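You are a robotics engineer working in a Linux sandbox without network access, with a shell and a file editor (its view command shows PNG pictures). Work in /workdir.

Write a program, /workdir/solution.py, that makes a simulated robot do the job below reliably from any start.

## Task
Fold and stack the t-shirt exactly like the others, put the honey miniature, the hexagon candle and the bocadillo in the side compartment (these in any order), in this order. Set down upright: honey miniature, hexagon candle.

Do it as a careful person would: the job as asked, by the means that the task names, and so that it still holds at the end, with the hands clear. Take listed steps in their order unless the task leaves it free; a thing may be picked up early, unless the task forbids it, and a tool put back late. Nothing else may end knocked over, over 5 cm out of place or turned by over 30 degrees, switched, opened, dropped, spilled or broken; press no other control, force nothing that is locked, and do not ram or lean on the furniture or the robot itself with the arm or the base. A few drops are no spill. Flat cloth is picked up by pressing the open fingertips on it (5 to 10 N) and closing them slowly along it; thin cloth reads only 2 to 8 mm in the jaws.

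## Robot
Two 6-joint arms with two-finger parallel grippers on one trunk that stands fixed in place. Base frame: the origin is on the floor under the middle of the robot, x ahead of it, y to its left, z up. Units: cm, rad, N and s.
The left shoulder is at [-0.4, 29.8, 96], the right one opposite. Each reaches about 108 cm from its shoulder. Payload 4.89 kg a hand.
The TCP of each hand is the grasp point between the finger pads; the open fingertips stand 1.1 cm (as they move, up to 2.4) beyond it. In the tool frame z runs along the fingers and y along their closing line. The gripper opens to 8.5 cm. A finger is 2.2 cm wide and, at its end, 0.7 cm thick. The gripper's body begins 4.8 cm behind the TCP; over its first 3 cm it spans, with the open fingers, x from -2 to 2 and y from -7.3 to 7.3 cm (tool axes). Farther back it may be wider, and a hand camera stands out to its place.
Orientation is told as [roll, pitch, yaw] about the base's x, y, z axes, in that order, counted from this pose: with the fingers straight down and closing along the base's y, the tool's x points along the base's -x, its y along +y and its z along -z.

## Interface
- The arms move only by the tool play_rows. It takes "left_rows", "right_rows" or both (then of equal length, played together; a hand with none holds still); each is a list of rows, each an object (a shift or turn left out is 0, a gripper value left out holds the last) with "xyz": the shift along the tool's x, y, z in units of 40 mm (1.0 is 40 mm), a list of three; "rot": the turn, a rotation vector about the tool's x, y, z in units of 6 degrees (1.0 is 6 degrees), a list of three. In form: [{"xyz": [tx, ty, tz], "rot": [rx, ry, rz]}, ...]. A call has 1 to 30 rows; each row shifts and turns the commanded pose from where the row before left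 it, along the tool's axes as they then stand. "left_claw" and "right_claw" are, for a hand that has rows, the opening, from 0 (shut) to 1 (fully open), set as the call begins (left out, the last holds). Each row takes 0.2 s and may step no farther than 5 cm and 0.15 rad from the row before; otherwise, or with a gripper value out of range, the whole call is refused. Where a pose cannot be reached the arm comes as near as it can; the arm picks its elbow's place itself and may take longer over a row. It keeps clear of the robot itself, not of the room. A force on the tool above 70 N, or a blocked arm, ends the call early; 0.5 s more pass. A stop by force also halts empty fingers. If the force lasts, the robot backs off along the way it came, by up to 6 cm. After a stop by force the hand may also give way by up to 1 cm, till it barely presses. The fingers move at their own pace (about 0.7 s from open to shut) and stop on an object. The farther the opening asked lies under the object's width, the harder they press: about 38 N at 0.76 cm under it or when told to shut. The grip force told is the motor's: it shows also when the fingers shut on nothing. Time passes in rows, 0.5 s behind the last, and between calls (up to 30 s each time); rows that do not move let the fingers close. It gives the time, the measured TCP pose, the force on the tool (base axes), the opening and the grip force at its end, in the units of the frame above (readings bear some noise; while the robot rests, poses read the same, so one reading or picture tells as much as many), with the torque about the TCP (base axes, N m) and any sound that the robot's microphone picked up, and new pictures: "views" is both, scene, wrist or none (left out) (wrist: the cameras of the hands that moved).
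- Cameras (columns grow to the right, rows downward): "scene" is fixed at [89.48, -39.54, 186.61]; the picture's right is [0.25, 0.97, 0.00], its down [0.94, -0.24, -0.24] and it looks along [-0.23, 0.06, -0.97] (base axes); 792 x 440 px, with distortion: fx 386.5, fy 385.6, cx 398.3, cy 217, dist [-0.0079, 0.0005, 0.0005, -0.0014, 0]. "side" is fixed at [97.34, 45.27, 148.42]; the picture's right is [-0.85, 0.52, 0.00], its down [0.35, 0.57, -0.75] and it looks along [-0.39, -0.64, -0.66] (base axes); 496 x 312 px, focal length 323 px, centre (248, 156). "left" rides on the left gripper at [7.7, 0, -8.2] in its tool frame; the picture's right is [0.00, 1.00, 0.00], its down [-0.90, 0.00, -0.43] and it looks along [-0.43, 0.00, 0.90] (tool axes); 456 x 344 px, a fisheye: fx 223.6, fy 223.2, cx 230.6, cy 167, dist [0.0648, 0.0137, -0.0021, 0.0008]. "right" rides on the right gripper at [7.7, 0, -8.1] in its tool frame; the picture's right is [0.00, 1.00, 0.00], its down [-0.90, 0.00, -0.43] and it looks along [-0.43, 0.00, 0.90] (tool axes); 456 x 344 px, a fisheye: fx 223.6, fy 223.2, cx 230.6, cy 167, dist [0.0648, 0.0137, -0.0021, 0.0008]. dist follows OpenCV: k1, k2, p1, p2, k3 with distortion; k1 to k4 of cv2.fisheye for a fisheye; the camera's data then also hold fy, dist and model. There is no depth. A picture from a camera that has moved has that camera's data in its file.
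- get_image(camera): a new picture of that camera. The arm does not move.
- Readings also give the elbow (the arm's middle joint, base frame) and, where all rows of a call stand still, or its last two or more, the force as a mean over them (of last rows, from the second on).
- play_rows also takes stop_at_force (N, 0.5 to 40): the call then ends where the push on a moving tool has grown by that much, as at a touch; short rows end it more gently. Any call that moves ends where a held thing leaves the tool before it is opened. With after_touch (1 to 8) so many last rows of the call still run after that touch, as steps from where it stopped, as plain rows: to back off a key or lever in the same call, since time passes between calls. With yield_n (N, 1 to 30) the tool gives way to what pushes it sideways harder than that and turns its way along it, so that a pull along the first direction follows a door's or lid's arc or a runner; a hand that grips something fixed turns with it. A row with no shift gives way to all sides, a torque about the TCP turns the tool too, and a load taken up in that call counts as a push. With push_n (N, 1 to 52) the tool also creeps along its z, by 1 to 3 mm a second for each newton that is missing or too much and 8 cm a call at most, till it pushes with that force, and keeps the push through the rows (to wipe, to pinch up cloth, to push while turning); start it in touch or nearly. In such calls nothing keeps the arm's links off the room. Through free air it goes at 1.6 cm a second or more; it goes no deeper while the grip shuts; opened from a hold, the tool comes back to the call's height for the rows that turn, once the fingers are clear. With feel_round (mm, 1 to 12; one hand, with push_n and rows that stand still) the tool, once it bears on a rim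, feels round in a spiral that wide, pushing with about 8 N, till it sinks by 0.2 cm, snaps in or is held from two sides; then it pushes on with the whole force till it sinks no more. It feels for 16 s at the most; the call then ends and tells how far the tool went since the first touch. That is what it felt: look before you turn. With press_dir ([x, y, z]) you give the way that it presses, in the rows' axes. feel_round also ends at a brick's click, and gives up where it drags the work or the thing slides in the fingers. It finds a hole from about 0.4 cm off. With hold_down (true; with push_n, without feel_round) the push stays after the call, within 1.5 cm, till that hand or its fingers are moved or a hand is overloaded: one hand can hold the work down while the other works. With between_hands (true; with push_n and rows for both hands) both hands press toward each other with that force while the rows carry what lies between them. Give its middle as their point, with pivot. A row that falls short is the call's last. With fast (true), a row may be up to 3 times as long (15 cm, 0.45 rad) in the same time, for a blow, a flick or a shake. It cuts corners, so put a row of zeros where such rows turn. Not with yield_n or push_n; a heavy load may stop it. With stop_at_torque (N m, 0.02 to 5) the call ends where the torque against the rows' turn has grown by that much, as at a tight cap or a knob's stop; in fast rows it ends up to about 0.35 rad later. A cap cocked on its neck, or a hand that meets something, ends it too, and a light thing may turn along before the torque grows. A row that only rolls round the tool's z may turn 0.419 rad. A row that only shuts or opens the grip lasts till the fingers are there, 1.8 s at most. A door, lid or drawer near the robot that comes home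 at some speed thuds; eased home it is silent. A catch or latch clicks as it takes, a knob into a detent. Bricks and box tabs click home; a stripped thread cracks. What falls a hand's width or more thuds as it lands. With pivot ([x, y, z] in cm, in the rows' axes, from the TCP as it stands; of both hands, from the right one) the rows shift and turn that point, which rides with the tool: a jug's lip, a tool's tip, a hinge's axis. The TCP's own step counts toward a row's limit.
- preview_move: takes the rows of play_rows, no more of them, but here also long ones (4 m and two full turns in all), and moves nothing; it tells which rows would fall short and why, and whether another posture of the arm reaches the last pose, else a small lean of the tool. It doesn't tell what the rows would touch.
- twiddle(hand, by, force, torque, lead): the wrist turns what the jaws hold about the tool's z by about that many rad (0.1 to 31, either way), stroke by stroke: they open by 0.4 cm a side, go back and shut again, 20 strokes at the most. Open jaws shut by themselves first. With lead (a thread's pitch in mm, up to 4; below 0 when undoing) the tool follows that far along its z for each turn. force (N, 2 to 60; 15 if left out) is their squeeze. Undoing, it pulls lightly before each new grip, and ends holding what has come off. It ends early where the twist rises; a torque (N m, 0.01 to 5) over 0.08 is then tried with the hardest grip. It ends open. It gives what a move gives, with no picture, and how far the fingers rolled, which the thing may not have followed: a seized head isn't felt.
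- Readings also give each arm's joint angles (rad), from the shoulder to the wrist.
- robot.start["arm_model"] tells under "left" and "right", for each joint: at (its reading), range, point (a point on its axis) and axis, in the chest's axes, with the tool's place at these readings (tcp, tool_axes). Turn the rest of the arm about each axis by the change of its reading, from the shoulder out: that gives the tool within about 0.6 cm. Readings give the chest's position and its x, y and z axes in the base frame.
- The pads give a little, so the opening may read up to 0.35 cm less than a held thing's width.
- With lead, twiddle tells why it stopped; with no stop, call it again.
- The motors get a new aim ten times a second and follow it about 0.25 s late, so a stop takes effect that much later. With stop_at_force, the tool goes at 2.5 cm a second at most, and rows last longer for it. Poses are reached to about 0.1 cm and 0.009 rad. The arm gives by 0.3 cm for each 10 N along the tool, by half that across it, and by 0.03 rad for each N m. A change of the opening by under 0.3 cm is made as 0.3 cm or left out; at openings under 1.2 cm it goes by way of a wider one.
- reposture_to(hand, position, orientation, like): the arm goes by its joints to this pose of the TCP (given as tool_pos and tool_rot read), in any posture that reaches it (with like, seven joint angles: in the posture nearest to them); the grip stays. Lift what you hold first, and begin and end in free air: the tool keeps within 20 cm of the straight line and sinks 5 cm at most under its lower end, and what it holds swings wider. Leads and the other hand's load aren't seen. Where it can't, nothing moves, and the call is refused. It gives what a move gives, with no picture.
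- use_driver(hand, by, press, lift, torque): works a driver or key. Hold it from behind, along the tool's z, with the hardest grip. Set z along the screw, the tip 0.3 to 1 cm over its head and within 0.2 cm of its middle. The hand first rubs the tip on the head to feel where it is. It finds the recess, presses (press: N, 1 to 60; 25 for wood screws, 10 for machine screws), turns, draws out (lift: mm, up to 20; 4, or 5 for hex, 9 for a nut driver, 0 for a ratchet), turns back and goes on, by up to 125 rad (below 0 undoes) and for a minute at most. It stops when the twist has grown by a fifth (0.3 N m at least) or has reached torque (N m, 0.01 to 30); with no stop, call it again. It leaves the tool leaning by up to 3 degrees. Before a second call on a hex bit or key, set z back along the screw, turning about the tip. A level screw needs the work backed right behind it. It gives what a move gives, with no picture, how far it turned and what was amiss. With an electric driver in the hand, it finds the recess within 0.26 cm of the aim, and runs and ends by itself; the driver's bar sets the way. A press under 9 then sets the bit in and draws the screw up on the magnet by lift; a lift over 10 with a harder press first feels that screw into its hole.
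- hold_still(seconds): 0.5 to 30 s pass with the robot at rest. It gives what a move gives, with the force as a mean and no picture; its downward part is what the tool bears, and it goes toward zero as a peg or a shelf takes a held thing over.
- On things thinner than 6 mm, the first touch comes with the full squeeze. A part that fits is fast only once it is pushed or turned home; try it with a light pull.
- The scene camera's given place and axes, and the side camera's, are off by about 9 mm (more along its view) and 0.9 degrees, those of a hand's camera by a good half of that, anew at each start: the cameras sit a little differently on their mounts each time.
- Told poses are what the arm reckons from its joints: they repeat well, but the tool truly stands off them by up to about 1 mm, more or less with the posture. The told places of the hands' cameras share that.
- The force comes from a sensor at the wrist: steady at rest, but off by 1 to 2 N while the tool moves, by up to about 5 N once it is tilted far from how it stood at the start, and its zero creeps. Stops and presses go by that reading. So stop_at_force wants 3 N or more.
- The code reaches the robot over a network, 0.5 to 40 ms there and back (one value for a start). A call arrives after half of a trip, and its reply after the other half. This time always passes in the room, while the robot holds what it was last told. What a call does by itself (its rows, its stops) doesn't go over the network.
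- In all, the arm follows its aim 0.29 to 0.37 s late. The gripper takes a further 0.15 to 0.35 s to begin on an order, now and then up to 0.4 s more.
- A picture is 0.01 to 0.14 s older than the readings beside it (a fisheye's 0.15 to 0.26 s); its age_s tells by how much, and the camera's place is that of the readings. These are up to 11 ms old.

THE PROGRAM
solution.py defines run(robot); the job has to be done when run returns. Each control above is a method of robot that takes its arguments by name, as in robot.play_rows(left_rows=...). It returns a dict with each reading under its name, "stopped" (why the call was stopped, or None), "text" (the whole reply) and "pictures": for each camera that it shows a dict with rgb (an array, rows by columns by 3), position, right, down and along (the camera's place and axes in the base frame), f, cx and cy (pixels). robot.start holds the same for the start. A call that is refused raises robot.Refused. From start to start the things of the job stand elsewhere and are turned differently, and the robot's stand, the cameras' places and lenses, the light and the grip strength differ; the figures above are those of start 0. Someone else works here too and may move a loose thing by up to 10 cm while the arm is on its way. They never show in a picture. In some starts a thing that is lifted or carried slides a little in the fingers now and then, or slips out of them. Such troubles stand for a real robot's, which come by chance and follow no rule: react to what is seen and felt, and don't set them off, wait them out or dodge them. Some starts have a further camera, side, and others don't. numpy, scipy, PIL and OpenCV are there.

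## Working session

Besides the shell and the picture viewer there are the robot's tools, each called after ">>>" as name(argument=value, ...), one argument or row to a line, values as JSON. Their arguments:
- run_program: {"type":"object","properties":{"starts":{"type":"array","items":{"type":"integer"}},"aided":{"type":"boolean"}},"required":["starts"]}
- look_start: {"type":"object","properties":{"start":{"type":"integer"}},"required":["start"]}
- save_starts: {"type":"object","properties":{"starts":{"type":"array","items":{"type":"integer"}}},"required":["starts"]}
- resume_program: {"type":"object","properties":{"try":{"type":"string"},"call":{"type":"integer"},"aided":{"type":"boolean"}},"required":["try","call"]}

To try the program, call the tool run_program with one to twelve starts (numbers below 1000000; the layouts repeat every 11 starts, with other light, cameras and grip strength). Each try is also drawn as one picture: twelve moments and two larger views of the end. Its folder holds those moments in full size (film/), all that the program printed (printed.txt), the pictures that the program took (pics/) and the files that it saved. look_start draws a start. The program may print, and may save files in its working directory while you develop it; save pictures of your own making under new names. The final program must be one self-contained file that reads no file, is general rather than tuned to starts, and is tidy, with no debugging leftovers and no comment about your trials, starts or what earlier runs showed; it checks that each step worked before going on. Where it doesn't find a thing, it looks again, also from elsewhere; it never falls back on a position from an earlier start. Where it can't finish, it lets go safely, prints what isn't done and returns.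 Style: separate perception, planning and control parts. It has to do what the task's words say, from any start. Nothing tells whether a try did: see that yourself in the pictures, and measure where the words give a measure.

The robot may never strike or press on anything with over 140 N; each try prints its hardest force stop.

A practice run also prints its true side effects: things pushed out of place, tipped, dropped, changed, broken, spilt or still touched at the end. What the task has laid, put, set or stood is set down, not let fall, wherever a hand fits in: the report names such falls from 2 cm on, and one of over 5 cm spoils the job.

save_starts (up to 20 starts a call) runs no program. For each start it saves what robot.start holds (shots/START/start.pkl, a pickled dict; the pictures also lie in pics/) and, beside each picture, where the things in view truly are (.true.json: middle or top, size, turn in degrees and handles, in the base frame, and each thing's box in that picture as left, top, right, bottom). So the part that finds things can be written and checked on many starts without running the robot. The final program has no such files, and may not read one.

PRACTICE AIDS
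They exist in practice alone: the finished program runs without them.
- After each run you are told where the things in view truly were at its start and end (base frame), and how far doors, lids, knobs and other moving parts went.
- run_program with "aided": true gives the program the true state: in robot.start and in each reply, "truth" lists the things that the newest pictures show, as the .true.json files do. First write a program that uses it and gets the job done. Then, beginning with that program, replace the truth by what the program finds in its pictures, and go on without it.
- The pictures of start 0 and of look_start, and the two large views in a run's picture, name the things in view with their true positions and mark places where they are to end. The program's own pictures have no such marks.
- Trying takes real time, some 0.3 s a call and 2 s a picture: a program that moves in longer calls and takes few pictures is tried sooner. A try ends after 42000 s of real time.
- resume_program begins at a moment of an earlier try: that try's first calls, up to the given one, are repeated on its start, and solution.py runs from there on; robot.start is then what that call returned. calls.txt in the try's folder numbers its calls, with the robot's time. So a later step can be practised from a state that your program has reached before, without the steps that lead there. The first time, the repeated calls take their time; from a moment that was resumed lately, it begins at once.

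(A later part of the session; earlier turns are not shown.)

```bash
cd /workdir/dev; cat src/90_gifts.py; cat tweak.py; cat stub.py; cat harness.py
```

```text
class GiftPacker:
    """Carries the gifts into the side compartment, upright and no higher than its rim demands."""

    TRIES = 16
    SLOTS = np.linspace(-8.3, 8.3, 9)       # along the compartment
    ROOM = 7.3                              # wished for between gifts

    def __init__(self, arms, scene):
        self.arms, self.scene = arms, scene
        self.packed = []            # gifts that stand in the compartment, with their places in the hamper's frame
        self.troubles = []          # places at which a gift has given trouble

    def missing(self):
        names = [gift.kind.name for gift in self.packed]
        return [kind.name for kind in GIFT_KINDS if kind.name not in names] if len(names) < len(GIFT_KINDS) else []

    def slots(self):
        return self.scene.hamper([(COMPARTMENT_X, y) for y in self.SLOTS])

    def taken(self):
        return [self.scene.hamper(gift.place) for gift in self.packed]

    def pack(self):
        scene = self.scene
        hand = scene.nearest_hand(scene.gift_places + list(self.slots()))
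        scene.park(OTHER[hand])
        unsure = True
        for _ in range(self.TRIES):
            if unsure or not scene.gifts:
                self._take_stock(hand)
            if not scene.gifts:
                return
            try:
                self._pack_one(hand)
                unsure = False
            except Setback as setback:
                print("Setback with a gift:", setback)
                self.arms.let_go([hand], min(self.arms.width(hand) + 1.5, OPEN), 0, 12)
                unsure = True
            if not self.missing():
                return

    def _take_stock(self, hand):
        """Look afresh at the hamper and the gifts in it, and look for the others."""
        scene = self.scene
        scene.find_hamper(hand)
        seen = [self._inspect(hand, gift.kind.sign, place) for gift, place in zip(self.packed, self.taken())]
        self.packed = []
        for gift in seen:
            self._count_in(gift)
        scene.find_gifts(hand, len(GIFT_KINDS) - len(self.packed), self.taken())

    def _count_in(self, gift):
        """Count a gift as packed if it stands in the compartment, and tell whether it does."""
        if gift is None or gift.kind is FALLEN:
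            return False
        x, y = place = self.scene.hamper.local(gift.place)
        inside = abs(x - COMPARTMENT_X) < 3 and abs(y) < HAMPER_SIZE[1] / 2 - 2.2
        if inside:
            self.packed.append(gift._replace(place=place))
        return inside

    def _pack_one(self, hand):
        scene = self.scene

        def neighbours(spot):
            return self.taken() + [other.place for other in scene.gifts if other is not spot]

        def slot_for(spot):
            return max(self.slots(), key=lambda slot: (min([self.ROOM] + [distance(slot, place) for place in neighbours(spot)]),
                                                       distance(slot, np.mean(scene.gift_places, 0))))

        def effort(spot):
            troubles = sum(distance(spot.place, place) < 4 for place in self.troubles)
            return troubles, low_route(spot.place, slot_for(spot), neighbours(spot), scene.pile)[1]

        spot = min(scene.gifts, key=effort)
        self.troubles.append(spot.place)
        gift = self._inspect(hand, spot.sign, spot.place)
        if gift is None:
            raise Setback("it is not where it was seen")
        if gift.kind is FALLEN:
            stood = Spot(spot.sign, self._stand_up(hand, gift, neighbours(spot)))
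            scene.gifts = [stood if other is spot else other for other in scene.gifts]
            return
        if not self._count_in(gift):
            slot = slot_for(spot)
            self._carry(hand, gift, slot, neighbours(spot))
            scene.find_hamper(hand)
            if not self._count_in(self._inspect(hand, spot.sign, slot)):
                raise Setback("it does not stand in the compartment")
        self.troubles.pop()
        scene.gifts = [other for other in scene.gifts if other is not spot]

    def _inspect(self, hand, sign, place):
        """The gift at a place, from as many close looks as it takes to be sure; or None."""
        cameras, fits, ground = [], [], self.scene.ground(place)
        for back, side in ((3, 0), (-2, 4), (-1, -4)):
            cameras.append(self.scene.look(hand, place, 93, 0, back, side))
            fits.append(fit_gift(cameras[-1], sign, place, ground))
            if fits[-1].score > 0.7 and fits[-1].kind is not FALLEN:
                break
        best = max(fits, key=lambda gift: gift.score)
        if best.kind is FALLEN:
            best = best._replace(angle=top_heading(cameras, best, ground))
        return best if best.score > 0.45 else None

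    def _carry(self, hand, gift, slot, neighbours):
        arms, scene, width = self.arms, self.scene, gift.kind.width
        over_foot = max(0.4, gift.kind.height - 3.4) - finger_retreat(width)
        final_yaw = natural_yaw(hand, slot, scene.hamper.angle, np.pi)
        yaw = gift_yaw(hand, gift, neighbours, final_yaw)
        grip = pose(gift.place, scene.ground(gift.place) + over_foot, yaw)
        arms.move(hand, grip + UP * 12, grip + UP * 6.5, pace=BRISK, jaws=width + 2.5)
        if arms.touch_down(hand, 6.5, 5) and arms.aim[hand][2] > grip[2] + 1:
            raise Setback("a finger came down on something")
        if not arms.grasp(hand, width):
            raise Setback("the jaws closed on nothing")
        over_foot += arms.aim[hand][2] - grip[2]
        via, _ = low_route(gift.place, slot, neighbours, scene.pile)
        z = RIM_Z + 1.1 + over_foot
        self._bear(hand, pose(gift.place, z, yaw), pose(via, z, final_yaw), pose(slot, z, final_yaw),
                   pose(slot, HAMPER_FLOOR_Z + 1.4 + over_foot, final_yaw))
        arms.touch_down(hand, 2.4)
        arms.let_go([hand], arms.width(hand) + 1.5, 0, 12)

    def _bear(self, hand, *poses):
        self.arms.move(hand, *poses, pace=CARRYING)
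        if self.arms.reading[hand + "_grip_force"] < 5:
            raise Setback("it slipped out")

    def _stand_up(self, hand, gift, neighbours):
        """Take a fallen gift with the fingers slanting toward its foot and swing it upright on bare table; gives its place."""
        arms, scene, slant = self.arms, self.scene, 0.35
        place = gift.place + 0.4 * heading(gift.angle)
        grip = pose(place, TABLE_Z - 0.6, natural_yaw(hand, place, gift.angle + np.pi), slant)
        stand = standing_pose(hand, place, slant - np.pi / 2, scene.table, scene.hamper, neighbours + scene.board)
        arms.move(hand, grip + UP * 18, grip + UP * 7, pace=BRISK, jaws=6.4)
        arms.touch_down(hand, 7, 4)
        over_ground = arms.aim[hand][2] - scene.ground(place)
        if over_ground > 1.6:
            raise Setback("a finger came down on something")
        arms.move(hand, arms.aim[hand] + UP * np.clip(1.4 - over_ground, 0.1, 0.9))
        if not arms.grasp(hand, gift.kind.width) or arms.width(hand) > 4.5:
            raise Setback("the jaws did not get it alone")
        via, _ = low_route(place, stand[:2], neighbours, scene.pile)
        z = RIM_Z + 2.8
        self._bear(hand, pose(place, z, grip[3], slant), pose(via, z, stand[3]), pose(stand, z, stand[3]), stand)
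        arms.touch_down(hand, 4)
        arms.let_go([hand], arms.width(hand) + 1.5, 7, 12)
        return stand[:2] + heading(stand[3])


def run(robot):
    def worked(step):
        try:
            return step()
        except (Setback, robot.Refused) as trouble:
            print("Stopped:", trouble)
            return False

    arms = Arms(robot)
    scene = Scene(robot, arms)
    mover, packer = HamperMover(arms, scene), GiftPacker(arms, scene)
    folded, at_home = False, True
    if worked(scene.survey):
        folder = ShirtFolder(arms, scene, mover)
        folded = worked(folder.fold)
        worked(folder.put_down)
        if folder.on_pile:
            worked(packer.pack)
        at_home = worked(mover.bring_home)
    worked(lambda: scene.park(*HANDS))
    undone = ["fold the t-shirt neatly onto its pile"] * (not folded) + ["bring the hamper back to its place"] * (not at_home)
    undone += [f"put the {name} in the side compartment" for name in packer.missing()]
    print("Not done: " + "; ".join(undone) if undone else "Done.")
import inspect, numpy as np
SNAPS = ('stretch',)
def limit(M, p, latest):
    f = M.ShirtFolder.take_up
    def take_up(self):
        if p.last['clock'] > latest: raise M.Setback('dev limit')
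        return f(self)
    M.ShirtFolder.take_up = take_up
def after_stretch(M, caller, action):
    st = M.Arms.stretch
    def stretch(self, *a):
        st(self, *a)
        if any(f.function == caller for f in inspect.stack()[:4]): action(self)
    M.Arms.stretch = stretch
def once(f):
    done = []
    def g(*a):
        if not done: done.append(1); f(*a)
    return g
def gift_only(M, p, hover=True):
    def fold(self):
        if hover:
            hand, q = M.loose_pinch(M.sleeve_grip(self.scene.find_shirt()), self.scene.hamper)
            self.arms.go({hand: q + M.UP * 14}, {hand: q + M.UP * 9}, pace=M.BRISK, jaws=4); p.get_image(hand, 'hover')
        self.mover.bring(M.working_place(self.scene.hamper, self.scene.table, self.scene.gift_places, self.sites), 2.5)
        self.on_pile = True; return True
    M.ShirtFolder.fold = fold
def topple(M, packer, hand, gift, slot, neighbours, share, turn):
    """take a gift and let it go at a slant somewhere on its way"""
    arms, scene, width = packer.arms, packer.scene, gift.kind.width
    over_foot = max(0.4, gift.kind.height - 3.4) - M.finger_retreat(width)
    yaw = M.gift_yaw(hand, gift, neighbours, M.radial(hand, gift.place))
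    grip = M.pose(gift.place, M.BOARD_Z + over_foot + 1, yaw)
    arms.move(hand, grip + M.UP * 11, grip + M.UP * 6, pace=M.BRISK, jaws=width + 2.5)
    arms.move(hand, grip); arms.grasp(hand, width)
    via, _ = M.low_route(gift.place, slot, neighbours, scene.pile)
    at = gift.place + (via - gift.place) * 2 * share if share < .5 else via + (slot - via) * (2 * share - 1)
    y2 = M.natural_yaw(hand, at, scene.hamper.angle, np.pi) if share > .9 else M.radial(hand, at) + turn
    z = M.RIM_Z + 2.5 + over_foot
    arms.move(hand, M.pose(gift.place, z, yaw), M.pose(at, z, y2), M.pose(at, z, y2, -0.95), M.pose(at, z - 2.2, y2, -0.95), pace=M.CARRYING)
    arms.set_jaws([hand], 8.5); arms.move(hand, arms.aim[hand] + M.UP * 12)
    return at, y2
def fallen_data(M, start, p):
    rng = np.random.default_rng(start)
    def fold(self): self.on_pile = True; return True
    M.ShirtFolder.fold = fold
    def pack(self):
        scene = self.scene; hand = scene.nearest_hand(scene.gift_places + list(self.slots())); scene.park(M.OTHER[hand])
        spots = [s for s in scene.gifts if s.sign > 0]; rng.shuffle(spots); others = scene.gift_places
        for k, spot in enumerate(spots):
            gift = self._inspect(hand, 1, spot.place); others = [o for o in others if o is not spot.place]
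            share = (rng.choice([1.0, rng.uniform(.35, .55)]), rng.uniform(0.05, 0.3))[k]
            at, y2 = topple(M, self, hand, gift, self.slots()[1], others, share, rng.uniform(-1.5, 1.5))
            scene.look(hand, at, 106, 0, 11, 0); p.get_image(hand, 'tmp')
            t = [t for t in p.r.get_image(camera=hand)['truth'] if t['name'] == gift.kind.name]
            p.say('TOPPLED', gift.kind.name, share, at, y2, t)
            if t: at = np.array(t[0]['centre'][:2])
            others.append(at); tag = gift.kind.name[:3]
            for z, back, side in ((106, 11, 0), (106, 3, -8), (106, 3, 8), (93, 3, 0), (93, 0, 4), (93, 1, -4), (88, 2, 0)):
                self.arms.travel({hand: M.camera_pose(hand, at, z, 0, back, side)}, rest=3); p.get_image(hand, tag + str(z))
    M.GiftPacker.pack = pack
def forced_falls(M, start, p):
    rng = np.random.default_rng(start); gift_only(M, p, False); carry = M.GiftPacker._carry; left = [1, 1]
    def _carry(self, hand, gift, slot, neighbours):
        if gift.kind.sign < 0 or not left or M.distance(gift.place, self.scene.board[np.argmin([M.distance(b, gift.place) for b in self.scene.board])]) > 2: return carry(self, hand, gift, slot, neighbours)
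        left.pop(); arms, scene, width = self.arms, self.scene, gift.kind.width
        over_foot = max(0.4, gift.kind.height - 3.4) - M.finger_retreat(width)
        yaw = M.gift_yaw(hand, gift, neighbours, M.radial(hand, gift.place))
        grip = M.pose(gift.place, M.BOARD_Z + over_foot + 1, yaw)
        arms.move(hand, grip + M.UP * 11, grip + M.UP * 6, pace=M.BRISK, jaws=width + 2.5)
        arms.move(hand, grip); arms.grasp(hand, width)
        via, _ = M.low_route(gift.place, slot, neighbours, scene.pile)
        for _ in range(300):
            share = rng.uniform(0.1, 0.8); at = gift.place + (via - gift.place) * 2 * share if share < .5 else via + (slot - via) * (2 * share - 1)
            at = at + rng.uniform(-3, 3, 2); y2 = M.radial(hand, at) + rng.uniform(-2.8, 2.8); sw = at + np.outer((-3, 0, 5, 10), M.heading(y2))
            if M.outside(scene.hamper(M.HAMPER_BOX), sw).min() > 4.5 and M.outside(scene.table, sw[:2]).max() < -5 and all(np.linalg.norm(sw - n, axis=1).min() > 7.5 for n in neighbours) and M.arm_state(hand, M.pose(at, 78, y2, -1.1))[0] > 2: break
        else: at, y2 = slot, M.natural_yaw(hand, slot, scene.hamper.angle, np.pi)
        z = M.RIM_Z + 2.5 + over_foot
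        arms.move(hand, M.pose(gift.place, z, yaw), M.pose(at, z, y2), M.pose(at, z, y2, -1.05), pace=M.CARRYING)
        arms.touch_down(hand, 6); arms.let_go([hand], width + 1.5, 5, 10)
        p.say('TOPPLED', gift.kind.name, at, np.degrees(y2)); raise M.Setback('forced')
    M.GiftPacker._carry = _carry
def reject_once(M, start, p):
    check = M.ShirtFolder.check_fold; left = [1]
    def check_fold(self):
        check(self)
        if left: left.pop(); p.extra('rejected'); raise M.Setback('forced rejection')
    M.ShirtFolder.check_fold = check_fold
def apply(M, start, p):
    if 4400 <= start < 4500: limit(M, p, 400); reject_once(M, start, p); return
    if 2100 <= start < 2300: forced_falls(M, start, p); return
    if 2000 <= start < 2100: fallen_data(M, start, p); return
    if start >= 1000 and start < 2000: gift_only(M, p); return
import sys, os, re
sys.path.insert(0, '/workdir/dev')
def run(robot):
    import harness
    m = re.search(r'start(\d+)', os.getcwd())
    harness.run(robot, int(m.group(1)) if m else 0)
"""dev only: runs main.run with logging and picture capture"""
import sys, time, pickle, inspect, traceback, numpy as np, importlib, os
np.set_printoptions(precision=2, suppress=True, linewidth=220)
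def short(v):
    if type(v).__name__ == 'Frame': return f'F({v.origin[0]:.1f},{v.origin[1]:.1f},{np.degrees(v.angle)%360:.1f})'
    if type(v).__name__ == 'GiftKind': return v.name[:5]
    if isinstance(v, np.ndarray): return str(v) if v.size < 13 else f'arr{v.shape}'
    if isinstance(v, (float, np.floating)): return f'{v:.3g}'
    if isinstance(v, dict): return '{' + ' '.join(f'{k[0]}:{short(x)}' for k, x in v.items()) + '}'
    if isinstance(v, (list, tuple)): return '(' + ' '.join(short(x) for x in v[:8]) + ')'
    return str(v) if v is None or isinstance(v, (int, str, bool, np.bool_)) else type(v).__name__
class Proxy:
    def __init__(s, robot, M):
        s.r = robot; s.M = M; s.Refused = robot.Refused; s.start = {k: v for k, v in robot.start.items() if k != 'truth'}; s.last = robot.start
        s.f = open('log.txt', 'a'); s.t0 = time.time(); s.calls = 0; s.n = 0; s.scene = None; s.save = True
    def say(s, *a): print(f"#{s.calls} [{s.last['clock']:.0f}s r{time.time()-s.t0:.0f}]", *a, file=s.f, flush=True)
    def state(s): return ' '.join(f"{h[0].upper()}{np.array(s.last[h+'_tool_pos'])} F{np.round(s.last[h+'_force'],1)} w{s.last[h+'_width']}" for h in ('left', 'right'))
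    def where(s):
        names = [f.f_code.co_name for f, _ in traceback.walk_stack(None) if f.f_code.co_filename.endswith('main.py')]
        return next((n for n in names if n not in ('camera', 'look', '<listcomp>', '_play', 'attempt', 'go', 'move', 'carry', 'set_jaws', 'travel')), '').strip('_')
    def play_rows(s, **k):
        try: s.last = r = s.r.play_rows(**k); s.calls += 1
        except s.Refused as e: s.say('  !! REFUSED', s.where(), str(e)[:150]); raise
        bad = [l for l in r['text'].split('\n') if 'out of reach' in l or 'short' in l or 'would meet' in l]
        if bad: s.say('  !!', s.where(), bad[0][:220])
        if r['stopped']: s.say('  !!' if 'stop_at_force' not in k else '  touch', s.where(), r['stopped'][:110], s.state())
        w = s.where()
        if w in ('press', 'stretch', 'grasp') or any(k.get(h+'_claw') == 0 for h in ('left', 'right')): s.say('    ', w, s.state(), *([f"g{r['left_grip_force']}/{r['right_grip_force']}"] if w == 'grasp' else []))
        return {k: v for k, v in r.items() if k != 'truth'}
    def hold_still(s, **k):
        s.last = r = s.r.hold_still(**k); s.calls += 1; s.say('   hold', s.state()); return {k: v for k, v in r.items() if k != 'truth'}
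    def get_image(s, camera, tag=None):
        r = s.r.get_image(camera=camera); s.calls += 1; sc = s.scene
        if s.save:
            d = {'pic': r['pictures'][camera], 'truth': r.get('truth'), 'error': sc and sc.errors.get(camera), 'state': {k: v for k, v in s.last.items() if k not in ('pictures', 'text', 'truth')}}
            if sc and sc.pile_in_hamper: d['pile'] = (sc.pile.origin, sc.pile.angle); d['pile_z'] = sc.pile_z; d['table'] = sc.table
            pickle.dump(d, open(f'{s.n:03d}{tag or s.where()}_{camera}.pkl', 'wb')); s.n += 1
        return {k: v for k, v in r.items() if k != 'truth'}
    def extra(s, tag):
        for c in ('scene', 'side'):
            if c in s.start['pictures']: s.get_image(c, tag)
def instrument(M, p, snaps=()):
    def wrap_fn(owner, name, show_args=False):
        f = getattr(owner, name)
        def g(*a, **k):
            if owner is not M: p.say('>', name)
            if name == 'survey': p.scene = a[0]
            t = time.process_time()
            try: r = f(*a, **k)
            except M.Setback as e: p.say('< SETBACK', name, e, p.state()); raise
            if owner is M: p.say('  ', name, short(r), f'cpu{time.process_time()-t:.1f}')
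            else: p.say('<', name, short(r), p.state())
            if name in snaps: p.extra('after_' + name.strip('_'))
            return r
        setattr(owner, name, g)
    for n in 'spot_pile calibrate fit_pile fit_hamper spot_gifts spot_loose_cloth sleeve_grip protruding_grip loose_pinch lowest_point catch_pose fit_collar shoulder_pinches judge_fold fit_gift working_place standing_pose'.split(): wrap_fn(M, n)
    for c, names in ((M.Scene, 'survey find_shirt'), (M.HamperMover, '_slide'), (M.ShirtFolder, 'take_up _catch_lowest _change_hands lay_out check_lay take_shoulders lay_double fold_sides _pat check_fold put_down'), (M.GiftPacker, '_carry _stand_up')):
        for n in names.split(): wrap_fn(c, n)
    st = M.Arms.stretch
    def stretch(self, *a):
        st(self, *a); p.say('   span', round(self.span(), 1))
        if 'stretch' in snaps: p.extra('stretch_' + inspect.stack()[1].function)
    M.Arms.stretch = stretch
def run(robot, start):
    import main as M, tweak
    p = Proxy(robot, M); tweak.apply(M, start, p); instrument(M, p, tweak.SNAPS)
    try: M.run(p)
    except Exception: p.say(traceback.format_exc()); print('CRASH')
    p.extra('end'); p.say('end')
```

```bash
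cd /workdir; ls runs | tail -30; for d in runs/027*; do echo $d; ls $d; tail -1 $d/calls.txt; done 2>/dev/null | head -60
```

```text
025_start3306
025_start3307
025_start3308
025_start3309
025_start3310
025_start3313
026_start4400
026_start4401
026_start4402
026_start4403
026_start4404
026_start4405
026_start4406
026_start4407
026_start4408
026_start4409
026_start4410
026_start4413
027_start5500
027_start5501
027_start5502
027_start5503
027_start5504
027_start5505
027_start5506
027_start5507
027_start5508
027_start5509
027_start5510
027_start5513
runs/027_start5500
calls.txt
film.png
printed.txt
solution.py
192 312.5 s play_rows
runs/027_start5501
calls.txt
film.png
printed.txt
solution.py
190 318.3 s play_rows
runs/027_start5502
calls.txt
film.png
printed.txt
solution.py
196 332.9 s play_rows
runs/027_start5503
calls.txt
film.png
printed.txt
solution.py
164 260.8 s play_rows
runs/027_start5504
calls.txt
film.png
printed.txt
solution.py
326 500.3 s play_rows
runs/027_start5505
calls.txt
film.png
printed.txt
solution.py
168 266.4 s play_rows
runs/027_start5506
calls.txt
film.png
printed.txt
solution.py
171 270.1 s play_rows
runs/027_start5507
calls.txt
film.png
printed.txt
solution.py
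191 320.9 s play_rows
runs/027_start5508
calls.txt
film.png
printed.txt
solution.py
187 302.2 s play_rows
runs/027_start5509
calls.txt
film.png
printed.txt
solution.py
191 310.2 s play_rows
```

```bash
cd /workdir/dev; cat src/50_shirt_eyes.py; cat src/60_planning.py
```

```text
def spot_loose_cloth(cameras, table, pile):
    """Rough place of the shirt wherever it lies on the table beside the pile, or None."""
    votes = 0
    for camera in cameras:
        view = PlanView(camera, BASE_FRAME, ROOM_BOX, TABLE_Z + 3, 1.0)
        offset = np.linalg.norm(view.grid - camera.position[:2], axis=-1)
        steepness = np.cos(np.arctan2(offset, camera.position[2] - TABLE_Z))
        votes = votes + view.opened(view.yellowness > CLOTH_YELLOW, 3) * steepness ** 3
    free = (outside(table, view.grid) < 8) & (outside(pile(PILE_BOX), view.grid) > 5)
    votes = view.blur(votes * free, 5)
    return view.grid.reshape(-1, 2)[votes.argmax()] if votes.max() > 0.15 else None


def covered(cameras, frame, extent, z):
    """Where all pictures agree that cloth covers the level z: a view of that level, and the mask."""
    cloth, seen = True, False
    for camera in cameras:
        view = PlanView(camera, frame, (-extent, extent, -extent, extent), z, 0.25)
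        hidden = ndimage.binary_dilation(~view.seen, view.disc(1.5)) | (view.warmth < 0.25)
        plain = cloth_mask(view)
        cloth = cloth & (plain | hidden | (view.brightness > GLARE))
        seen = seen | plain
    return view, cloth & seen


def cloth_footprint(cameras, near, pile):
    """Outline of the loose cloth on the table near a place, or None."""
    view, cloth = covered(cameras, Frame(near, np.pi / 2), 42, TABLE_Z + 0.4)
    places = view.frame(view.grid)
    blobs = view.blobs(view.opened(cloth & (outside(pile(PILE_BOX), places) > 2), 0.6), 60)
    if not blobs:
        return None
    blob = min(blobs, key=lambda b: np.linalg.norm(view.grid[b], axis=1).min())
    return Footprint(places[blob].mean(0), places[blob & ~ndimage.binary_erosion(blob)])


def hanging_cloth(cameras, grip):
    """Points of the shirt that hangs from a grip: what looks like cloth from every side."""
    cell = 0.4
    across, heights = np.arange(-16, 16, cell), np.arange(-10, 30, cell)
    points = np.r_[grip[:2], CATCH_Z] + np.stack(np.meshgrid(across, across, heights, indexing="ij"), -1)
    solid = np.ones(points.shape[:3], bool)
    for camera in cameras:
        red, green, blue = np.moveaxis(camera.colours(), -1, 0)
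        level = camera.rgb[..., :2].min(-1)
        cloth = (2 * green - red - blue > 0.25) & ((green - red < 0.03) | (level > 140)) | (level > 190)    # lit cloth washes out
        cloth = ndimage.binary_closing(ndimage.binary_opening(cloth, np.ones((3, 3))), np.ones((3, 3)))
        pixels = camera.project(points[solid])
        solid[solid] = ndimage.map_coordinates(cloth.astype(np.uint8), pixels.T[::-1], order=0) > 0
    labels, count = ndimage.label(solid, np.ones((3, 3, 3)))
    if count == 0:
        return None
    cloth = points[labels == np.bincount(labels[solid]).argmax()]
    return cloth if len(cloth) * cell ** 3 > 8 else None


def lowest_point(cloth, grip):
    """The lowest tip of hanging cloth. From a sleeve's very end the other sleeve hangs as low as the hem, but nearer."""
    if grip[2] - cloth[:, 2].min() > 46:
        cloth = cloth[np.linalg.norm((cloth - cloth[(cloth[:, 2] - 0.2 * cloth[:, 0]).argmin()])[:, :2], axis=1) < 5]
    bottom = cloth[cloth[:, 2] < cloth[:, 2].min() + 0.9]
    lowest = bottom[bottom[:, 2] < bottom[:, 2].min() + 0.1]
    seed = lowest[np.linalg.norm(lowest - np.median(lowest, 0), axis=1).argmin()]
    return np.r_[bottom[np.linalg.norm(bottom - seed, axis=1) < 2.5, :2].mean(0), seed[2]]


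def fit_collar(camera, expected, pile):
    """Frame of a shirt laid out near the expected one, by its shoulder line; its misfit; and whether it lies face up."""
    view = PlanView(camera, expected.moved(y=42), (-36, 36, -36, 24), TABLE_Z + 0.3, 0.2)
    cloth = view.opened(cloth_mask(view), 0.4)
    gap = view.signed_distance(cloth)
    xs = np.r_[np.arange(-17, 17.1, 1.0), np.arange(-7, 7.1, 1.0)]
    edge = np.c_[xs, top_edge(xs) - 42]
    body = np.array([(x, y) for x in (-12, -6, 0, 6, 12) for y in (-5, -11)] + [(0, -17)])

    def cost(placements):
        return (np.minimum(np.abs(view.sample(gap, placed(edge, placements))), 1.5).mean(1)
                + np.clip(view.sample(gap, placed(body, placements)) + 1, 0, 3).mean(1))

    best, misfit = best_placement(cost, (0, 0, 0), (12, 12, 0.64), (0.8, 0.8, 0.08))
    shirt, places = view.frame.moved(*best).moved(y=-42), view.frame(view.grid)
    chest = (shirt if misfit < GOOD_COLLAR else expected)((0, CHEST_Y))
    near = (np.linalg.norm(places - chest, axis=-1) < 11) & (outside(pile(PILE_BOX), places) > 0)
    logo = find_logo(view, cloth & near)
    return shirt, misfit, logo is not None and distance(view.frame(logo), chest) < 7


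def judge_fold(cameras, pile, top):
    """How far the folded shirt differs from the pile in edges, size and the logo's place; and how far a part sticks out."""
    view, cloth = covered(cameras, pile, 24, top + 1)
    blobs = view.blobs(view.opened(cloth, 0.5), 200)
    logos = [logo for logo in (logo_point(camera, pile(LOGO_AT), top + 2.5) for camera in cameras) if logo is not None]
    if not blobs or not logos:
        return np.full(4, np.inf)
    points = view.grid[blobs[0]]
    low, high = np.percentile(points, (4, 96), axis=0)
    bulk = (high - low) / 2 / 0.92
    return np.array([(np.abs(points) - PILE_HALF).max(), np.abs(np.ptp(points, axis=0) - 2 * np.array(PILE_HALF)).max(),
                     distance(np.mean(logos, 0), pile(LOGO_AT)), (np.abs(points - (low + high) / 2) - bulk).max()])


# ======================================================================================
# Planning
# ======================================================================================

def radial(hand, xy):
    """Heading from an arm's base to a place."""
    return azimuth(np.asarray(xy)[:2] - ARM_BASE[hand][:2])


def radius(hand, points):
    return np.linalg.norm(np.asarray(points)[..., :2] - ARM_BASE[hand][:2], axis=-1)


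def natural_yaw(hand, xy, yaw, period=2 * np.pi):
    """Of the yaws that serve equally well, the one that twists the wrist least."""
    return radial(hand, xy) + wrap(yaw - radial(hand, xy), period)


def arm_state(hand, p):
    """The reach that an arm has to spare at a pose, and its wrist's roll."""
    position, axes = tcp_of(p)
    wrist = position - 24.2 * axes[:, 2] - ARM_BASE[hand]
    plane = azimuth(wrist) + SIDE[hand] * np.arcsin(13.3 / max(np.hypot(*wrist[:2]), 14))
    normal = np.r_[heading(plane + np.pi / 2), 0]
    out = unit(np.cross(axes[:, 2], normal))
    spare = 81.6 - np.linalg.norm(wrist - 10 * out + SIDE[hand] * 13.3 * normal)
    return spare, np.arctan2(axes[:, 1] @ out, -axes[:, 0] @ out)


def within_reach(hand, p):
    """The same place of the fingertips, with as much more outward lean and as much less twist as the arm needs."""
    if arm_state(hand, p)[0] < 0.7:
        outward = np.r_[0, 0, 0, 0, heading(radial(hand, p))]
        low, high = 0.0, max(0.0, 1.15 + (p[2] - 96) / 100 - p[4:] @ outward[4:])
        for _ in range(9):
            middle = (low + high) / 2
            low, high = (low, middle) if arm_state(hand, p + outward * middle)[0] >= 0.7 else (middle, high)
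        p = p + outward * high
    twist = p[3] - radial(hand, p)
    roll = wrap(arm_state(hand, p)[1] + twist) - twist
    return p + np.r_[0, 0, 0, roll - np.clip(roll, -2.95, 2.95), 0, 0]


def pinch_pose(hand, xy, z, yaw, width, lean=0.0, play=1.3):
    """Both open fingertips on a surface at height z, as near to the wished yaw and lean as the arm can."""
    options = [(turn, tilt) for turn in np.arange(-play, play + 0.01, 0.1) for tilt in np.arange(-0.8, 0.81, 0.1)]
    for turn, tilt in sorted(options, key=lambda o: o[0] ** 2 + 2 * (o[1] - lean) ** 2):
        lift = 1.1 * abs(np.sin(tilt)) - finger_retreat(width) * np.cos(tilt)
        p = pose(xy, z + lift, natural_yaw(hand, xy, yaw + turn), tilt)
        spare, roll = arm_state(hand, p)
        if spare > 1 and abs(roll) < 2.8 and arm_state(hand, p + 4 * UP)[0] > 1:
            return p
    return None


def camera_pose(hand, xy, z, turn=0.0, back=0.0, side=0.0, lean=0.0):
    """Fingertips at height z with the camera `back` short of straight above a place; from afar it leans to see it."""
    yaw = radial(hand, xy) + turn
    tips = Frame(xy, yaw)((side, CAMERA_MOUNT[0] - back))
    outward, excess = heading(radial(hand, tips)), radius(hand, tips) - np.clip(radius(hand, tips), 36, 98)
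    p = pose(tips - excess * outward, z, yaw, lean)
    p[4:] += outward * np.arctan2(max(excess, 0), z - TABLE_Z + 6)
    return p


def hang_pose(hand, length):
    xy = (68, SIDE[hand] * 20)
    return pose(xy, CATCH_Z + length, -SIDE[hand] * 0.3, 1.25, radial(hand, xy))


def side_view(hand, top, turn, away):
    """A pose from which a hand sees the lower end of the shirt that hangs from `top`."""
    yaw = 1.1 * radial(hand, top) + SIDE[hand] * turn
    return pose(top[:2] + (2, 0) - away * heading(yaw), CATCH_Z + 0.5, yaw, 1.05)


def cloth_hold(hand, point, lean):
    """A pose for holding one end of a line of cloth between the hands."""
    return pose(point, point[2], radial(hand, point) - SIDE[hand] * 0.5, lean)


def swing(aims, middle, across, span, slopes, leans):
    """Ways that turn the slack line between the hands about its middle, which travels to a new place."""
    start, ways = (aims["left"][:3] + aims["right"][:3]) / 2, []
    for share, slope, lean in zip(np.linspace(0, 1, len(slopes) + 1)[1:], slopes, leans):
        half = span / 2 * np.r_[across * np.cos(slope), np.sin(slope)]
        ways.append({hand: cloth_hold(hand, start + (middle - start) * share + SIDE[hand] * half, lean) for hand in HANDS})
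    return ways


def trajectory(aims, ways, pace):
    """For each hand that the ways name, its poses row by row. The hands pass each way together."""
    hands = [hand for hand in HANDS if any(hand in way for way in ways)]
    poses, times, last = {hand: [aims[hand]] for hand in hands}, [0.0], dict(aims)
    for way in ways:
        change = {hand: way.get(hand, last[hand]) - last[hand] for hand in hands}
        parts = 1 + int(max(np.linalg.norm(c * [1, 1, 1, 10, 10, 10]) for c in change.values()) / 3)
        for share in np.arange(1, parts + 1) / parts:
            rows = 1e-6
            for hand in hands:
                poses[hand].append(within_reach(hand, last[hand] + change[hand] * share))
                step = poses[hand][-1] - poses[hand][-2]
                turn = abs(step[3]) + np.linalg.norm(step[4:])
                rows = max(rows, (np.linalg.norm(step[:3]) + TIP * np.linalg.norm(step[4:])) / pace.step, turn / pace.turn)
            times.append(times[-1] + rows)
        last.update(way)
    ticks = np.linspace(0, times[-1], int(np.ceil(times[-1])) + 1)
    window = np.ones(int(np.ceil(pace.smooth)))
    window[[0, -1]] -= (len(window) - pace.smooth) / 2

    def rounded(values):
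        padded = np.pad(np.interp(ticks, times, values), len(window) - 1, "edge")
        return np.convolve(padded, window / window.sum(), "valid")[1:]

    return {hand: np.apply_along_axis(rounded, 0, np.array(poses[hand])) for hand in hands}


def rows_along(start, poses):
    """The rows of play_rows that lead from a pose through others."""
    rows, (position, axes) = [], tcp_of(start)
    for next_position, next_axes in map(tcp_of, poses):
        rows.append({"xyz": (axes.T @ (next_position - position) / 4).tolist(),
                     "rot": (Rotation.from_matrix(axes.T @ next_axes).as_rotvec() / np.radians(6)).tolist()})
        position, axes = next_position, next_axes
    return rows


def crowding(*margins):
    """A cost that grows steeply as any margin runs out; margins are summed over their last axis."""
    return sum(np.exp(-np.clip(margin, -30, 30) / 1.5).sum(-1) for margin in margins)


def placements(xs, ys, headings):
    return np.stack(np.meshgrid(xs, ys, np.radians(headings) - np.pi / 2), -1).reshape(-1, 3)


def seen_from(trials, points):
    """Points of the room in the axes of each of the placements."""
    offsets = np.asarray(points)[None] - trials[:, None, :2]
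    cos, sin = np.cos(trials[:, 2:]), np.sin(trials[:, 2:])
    return np.stack([cos * offsets[..., 0] + sin * offsets[..., 1], cos * offsets[..., 1] - sin * offsets[..., 0]], -1)


class LaySites:
    """Places to lay the shirt out: its shoulders on bare table and within reach, its sweep clear of the gifts."""

    COLLAR = np.array([0.0, 41.0])
    SHOULDERS = [(-SHOULDER_X, 39.5), (SHOULDER_X, 39.5)]
    NECK = [(-7, 42), (0, 43), (7, 42)]
    CHEST = [(-20, 33), (-10, 33), (0, 33), (10, 33), (-3, 24), (10, 24)]
    BODY = [(15, 2), (24, 32), (-24, 32), (0, 14), (-15, 25)]
    SWEEP = np.array([(15, 2), (26, 33), (17.4, 42.7), (7.4, 47.2), (-3, 46.8), (-15, 40), (-25, 32)]) - COLLAR

    def __init__(self, table, gifts, drift):
        lying = Frame(-self.COLLAR, np.pi / 2).moved(*drift)
        trials = placements(np.arange(25, 105.0), np.arange(-80, 60.0), np.arange(180, 269, 4))
        cost = 0.3 * (trials[:, 2] - np.radians(135)) ** 2
        for hand, shoulder, farthest in zip(("right", "left"), lying(self.SHOULDERS), (104, 108)):
            hold = DIAGONAL[hand] - self.COLLAR
            begin = hold + (LAY_RUN + 1) * heading(np.pi / 2 - HANG_SKEW)
            radii = radius(hand, placed(np.array([shoulder, hold, begin]), trials))
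            cost += crowding((100, farthest, 110) - radii, radii[:, 2:] - 30)
        trials, cost = trials[cost < 3], cost[cost < 3]
        for points, margin in ((self.SHOULDERS, 3), (self.NECK, 0), (self.BODY, -5)):
            cost += crowding(-outside(table, placed(lying(points), trials)) - margin)
        if len(gifts):
            cost += crowding(outside(self.SWEEP, seen_from(trials, gifts)) - 4.2)
        best = np.argsort(cost)[:18000:3]
        self.trials, self.cost = trials[best], cost[best]
        self.points = placed(lying(self.SHOULDERS + self.NECK + self.CHEST), self.trials)

    def beside(self, hamper):
        """The frame in which to lay the shirt at the best site beside the hamper, and that site's cost."""
        gaps = (np.abs(hamper.local(self.points)) - np.array(HAMPER_SIZE) / 2).max(-1)
        cost = self.cost + crowding(gaps[:, :5] - (5.5, 5.5, 1, 1, 1)) + 0.15 * (gaps[:, 5:] < 0).sum(1)
        x, y, turn = self.trials[cost.argmin()]
        return Frame((x, y), turn + np.pi / 2).moved(*-self.COLLAR), float(cost.min())


def pile_margin(hampers):
    """Reach to spare for folding on the pile, for each placement of the hamper."""
    left, *right = np.moveaxis(placed(np.array([(-17.2, -8.6), (5.3, 4.0), (-26, -12)]), hampers), 1, 0)
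    return np.c_[107 - radius("left", left), (93, 98) - radius("right", right).T]


def as_placement(frame):
    return np.r_[frame.origin, frame.angle - np.pi / 2]


def hamper_route(start, goal, gifts):
    """Frames through which to slide the hamper so that it keeps clear of the gifts."""
    a, b = as_placement(start), as_placement(goal)
    b[2] = a[2] + wrap(b[2] - a[2])
    shares = np.linspace(0, 1, 12)[:, None]

    def path(via):
        return np.vstack([a + (via - a) * shares, via + (b - via) * shares[1:]])

    def cost(via):
        length = distance(a, via) + distance(via, b) + 10 * (abs(via[2] - a[2]) + abs(b[2] - via[2]))
        return length / 20 + (crowding(outside(HAMPER_BOX, seen_from(path(via), gifts)).min(0) - 6) if len(gifts) else 0)

    detours = np.stack(np.meshgrid(np.arange(-15, 16, 3), np.arange(-15, 16, 3), (-0.3, 0, 0.3)), -1).reshape(-1, 3)
    return [Frame(p[:2], p[2] + np.pi / 2) for p in path(min((a + b) / 2 + detours, key=cost))]


def working_place(hamper, table, gifts, sites):
    """Where the hamper has to stand for both hands to fold on its pile, with room beside it to lay the shirt out."""
    here = as_placement(hamper)
    trials = placements(np.arange(45, 100, 2.5), np.arange(-30, 40, 2.5), np.arange(185, 236, 10))
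    cost = crowding(pile_margin(trials), -outside(table, trials[:, None, :2]) - 11)
    cost += 0.03 * np.maximum(outside(table, placed(HAMPER_BOX, trials)), 0).sum(1)
    cost += 0.7 + np.linalg.norm(trials[:, :2] - here[:2], axis=1) / 150 + np.abs(wrap(trials[:, 2] - here[2])) / 4
    if len(gifts):
        cost += crowding(outside(HAMPER_BOX, seen_from(trials, gifts)) - 5.5)
    options = [(crowding(pile_margin(here[None]))[0], hamper)]
    options += [(cost[i], Frame(trials[i, :2], trials[i, 2] + np.pi / 2)) for i in np.argsort(cost)[:500]]
    return min(options, key=lambda option: option[0] + sites.beside(option[1])[1])[1]


def protruding_grip(footprint):
    """The point of a heap's outline that stands out most from the outline to either side."""
    offsets, angles = footprint.outline - footprint.middle, np.radians(np.arange(0, 360, 5))
    ahead, left, right = ((offsets @ heading(angles + turn)).max(0) for turn in (0, 0.87, -0.87))
    outward = heading(angles[(2 * ahead - left - right).argmax()])
    return Grip(footprint.outline[(offsets @ outward).argmax()] - 1.2 * outward, -outward)


def sleeve_grip(footprint):
    """A dropped shirt's sleeves end at opposite ends of the heap; the one across from its point lays it face up."""
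    across = protruding_grip(footprint).inward
    outward = heading(azimuth(across) - 0.4)
    tip = footprint.outline[(footprint.outline @ outward).argmax()]
    return Grip(Frame(tip, azimuth(outward))((0.2, -1.0)), -across, True)


def middle_grip(footprint):
    return Grip(footprint.middle, protruding_grip(footprint).inward)


def flap_grip(footprint, outward, hamper):
    """For the left hand, the corner of a shirt that lies farthest to one side of its stretched diagonal; or None."""
    places = footprint.outline - 1.5 * outward
    places = places[(outside(hamper(HAMPER_BOX), places) > 3.5) & (radius("left", places) < 107)]
    return Grip(places[(places @ outward).argmax()], -outward, hand="left") if len(places) else None


def loose_pinch(grip, hamper):
    """The hand and the pose for a grip; none if it is out of reach or a wall of the hamper could get between the jaws."""
    gap = outside(hamper(HAMPER_BOX), grip.place)
    if gap > 3.2 or gap < -2.2 and hamper.local(grip.place)[0] < DIVIDER_X - 3:
        for hand in (grip.hand, OTHER[grip.hand]):
            p = pinch_pose(hand, grip.place, TABLE_Z - 0.1, azimuth(-grip.inward), 4)
            if p is not None:
                return hand, p
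    return None, None


def catch_pose(hand, cloth, tip, bite):
    """Level fingers round the lowest tip of the hanging shirt, from the side where least other cloth gets between."""
    low = cloth[cloth[:, 2] < tip[2] + bite + 1.6]
    natural = 1.1 * radial(hand, tip)

    def cost(turn):
        across, ahead = Frame(tip, natural + turn).local(low).T
        foreign = (np.hypot(across, ahead) > 2.5) & (np.abs(across) < 5) & (ahead < 3.2)
        return 0.05 * foreign.sum() + abs(turn + SIDE[hand] * 0.4)

    yaw = natural + min(np.arange(-0.6, 0.51, 0.1) * SIDE[hand], key=cost)
    return pose(tip[:2] + 2.2 * heading(yaw), tip[2] + bite, yaw, np.pi / 2)


def shoulder_pinches(shirt, hamper):
    """For each hand, how far from the middle it pinches the shoulder line and its pose there; None if one can't."""
    pinches, width = {}, SHOULDER_JAWS
    for hand in HANDS:
        for clearance, x in product((2.8, 1.9), SHOULDER_X + np.array([0, -0.5, 0.5, -1, 1, -1.5, 1.5, -2, 2, -2.5, -3])):
            place = shirt((SIDE[hand] * x, top_edge(x) - SHOULDER_BITE + width / 2))
            if outside(hamper(HAMPER_BOX), place - shirt.y * width / 2) > clearance:
                p = pinch_pose(hand, place, TABLE_Z - 0.05, azimuth(-SIDE[hand] * shirt.x), width, 0.1)
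                if p is not None:
                    pinches[hand] = x, p + np.r_[0, 0, 0.05 * width, 0, -0.1 * shirt.y]
                    break
    return pinches if len(pinches) == 2 else None


def gift_yaw(hand, gift, neighbours, wished):
    """The yaw at which to take a gift: square to its sides, the fingers clear of its neighbours."""
    def cost(yaw):
        fingers = Frame(gift.place, yaw)([(-4, 0), (4, 0)])
        gaps = [np.linalg.norm(fingers - neighbour, axis=1) - 4 for neighbour in neighbours]
        return crowding(*gaps) + 0.1 * abs(yaw - wished)

    yaws = gift.angle + np.arange(0, np.pi - 0.01, gift.kind.symmetry or np.pi / 12)
    return min((natural_yaw(hand, gift.place, yaw, np.pi) for yaw in yaws), key=cost)


def low_route(start, goal, neighbours, pile):
    """A point through which to carry a gift just above the hamper's rim, past the pile and other gifts; and the cost."""
    vias = (start + goal) / 2 + np.stack(np.meshgrid(np.arange(-30, 31, 1.5), np.arange(-30, 31, 1.5)), -1).reshape(-1, 1, 2)
    shares = np.linspace(0.1, 1, 10)[:, None]
    paths = np.hstack([start + (vias - start) * shares, goal + (vias - goal) * shares])
    gaps = [outside(pile(PILE_BOX), paths) - 6] + [np.linalg.norm(paths - n, axis=-1) - 6 for n in neighbours]
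    cost = (np.linalg.norm(vias - start, axis=-1) + np.linalg.norm(vias - goal, axis=-1))[:, 0]
    cost += 8 * crowding(np.min(gaps, -1).T)
    return vias[cost.argmin(), 0], float(cost.min())


def standing_pose(hand, near, lean, table, hamper, obstacles):
    """A pose over bare table for a hand that leans far back, and so lies low over the stretch ahead of its fingertips."""
    def cost(p):
        swath = p[:2] + np.outer((0, 7, 14, 21), heading(p[3]))
        gaps = np.linalg.norm(swath - np.array(obstacles)[:, None], axis=-1).ravel()
        margins = (gaps - 10, outside(hamper(HAMPER_BOX), swath) - 8, -outside(table, swath[:1]) - 9,
                   np.r_[arm_state(hand, p)[0] - 3, radius(hand, p) - 42])
        return crowding(*margins) + distance(p, near) / 30

    places = [near + offset for offset in product(np.arange(-42, 43, 3), repeat=2) if outside(table, near + offset) < -6]
    return min((pose(place, TABLE_Z + 5.5, radial(hand, place) + turn, lean)
                for place in places for turn in (-1.6, -0.8, 0, 0.8, 1.6)), key=cost)
```

```bash
cd /workdir/runs/027_start5504; cat printed.txt; sed -n 60,175p calls.txt | awk '{printf "%s:%s%s ", $1,$2,substr($4,1,1)} END {print ""}'; echo; sed -n 60,130p ../027_start5506/calls.txt | awk '{printf "%s:%s%s ", $1,$2,substr($4,1,1)} END {print ""}'
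```

```text
Setback with the shirt: a pinch did not get the cloth alone
Setback with the shirt: a pinch did not get the cloth alone
Setback with the shirt: a pinch did not get the cloth alone
Done.
60:86.1p 61:86.1g 62:88.0p 63:88.0g 64:89.9p 65:89.9g 66:91.8p 67:91.8g 68:94.1p 69:96.0p 70:99.7p 71:100.6p 72:101.4p 73:105.5p 74:107.0p 75:108.1p 76:110.3p 77:110.3g 78:113.1p 79:114.2p 80:116.7p 81:117.6p 82:118.4p 83:120.3p 84:121.8p 85:123.1p 86:123.9p 87:125.4p 88:126.3p 89:127.2p 90:128.6p 91:130.3p 92:131.2p 93:132.7p 94:133.5p 95:134.4p 96:135.9p 97:138.2p 98:139.3p 99:145.5p 100:147.2p 101:153.9p 102:155.4p 103:156.7p 104:157.5p 105:158.4p 106:159.9p 107:161.6p 108:162.4p 109:163.9p 110:164.8p 111:165.7p 112:166.5p 113:168.4p 114:170.5p 115:171.4p 116:172.9p 117:173.7p 118:174.6p 119:175.5p 120:177.3p 121:179.0p 122:180.2p 123:183.5p 124:183.5g 125:183.5g 126:183.5g 127:183.5g 128:186.5p 129:186.5g 130:189.8p 131:189.8g 132:191.8p 133:193.6p 134:200.3p 135:201.8p 136:203.1p 137:203.9p 138:204.8p 139:205.7p 140:206.6p 141:207.4p 142:208.3p 143:209.8p 144:211.1p 145:211.9p 146:213.4p 147:214.3p 148:215.1p 149:216.0p 150:216.9p 151:217.8p 152:218.6p 153:220.1p 154:221.4p 155:222.2p 156:223.7p 157:224.6p 158:225.5p 159:226.3p 160:227.2p 161:228.1p 162:229.0p 163:230.2p 164:231.5p 165:232.6p 166:236.3p 167:236.3g 168:236.3g 169:236.3g 170:236.3g 171:239.2p 172:239.2g 173:242.5p 174:242.5g 175:244.3p 

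60:82.0p 61:82.1g 62:84.0p 63:84.0g 64:85.8p 65:85.9g 66:87.7p 67:87.8g 68:90.1p 69:92.5p 70:96.2p 71:97.1p 72:97.9p 73:98.8p 74:102.9p 75:104.1p 76:105.2p 77:107.5p 78:107.5g 79:110.2p 80:111.5p 81:113.9p 82:114.8p 83:115.7p 84:117.1p 85:118.6p 86:121.7p 87:124.6p 88:125.5p 89:126.4p 90:129.8p 91:132.9p 92:134.4p 93:135.6p 94:138.7p 95:138.7g 96:142.6p 97:143.5p 98:144.3p 99:146.4p 100:148.1p 101:150.1p 102:151.8p 103:154.8p 104:155.7p 105:158.4p 106:161.6p 107:162.9p 108:164.1p 109:165.8p 110:167.2p 111:168.3p 112:170.5p 113:171.9p 114:173.9p 115:176.9p 116:177.0g 117:180.0p 118:180.1g 119:181.6p 120:184.9p 121:184.9g 122:188.1p 123:188.1g 124:190.0p 125:190.0g 126:191.9p 127:191.9g 128:194.0p 129:194.0g 130:195.9p 
```

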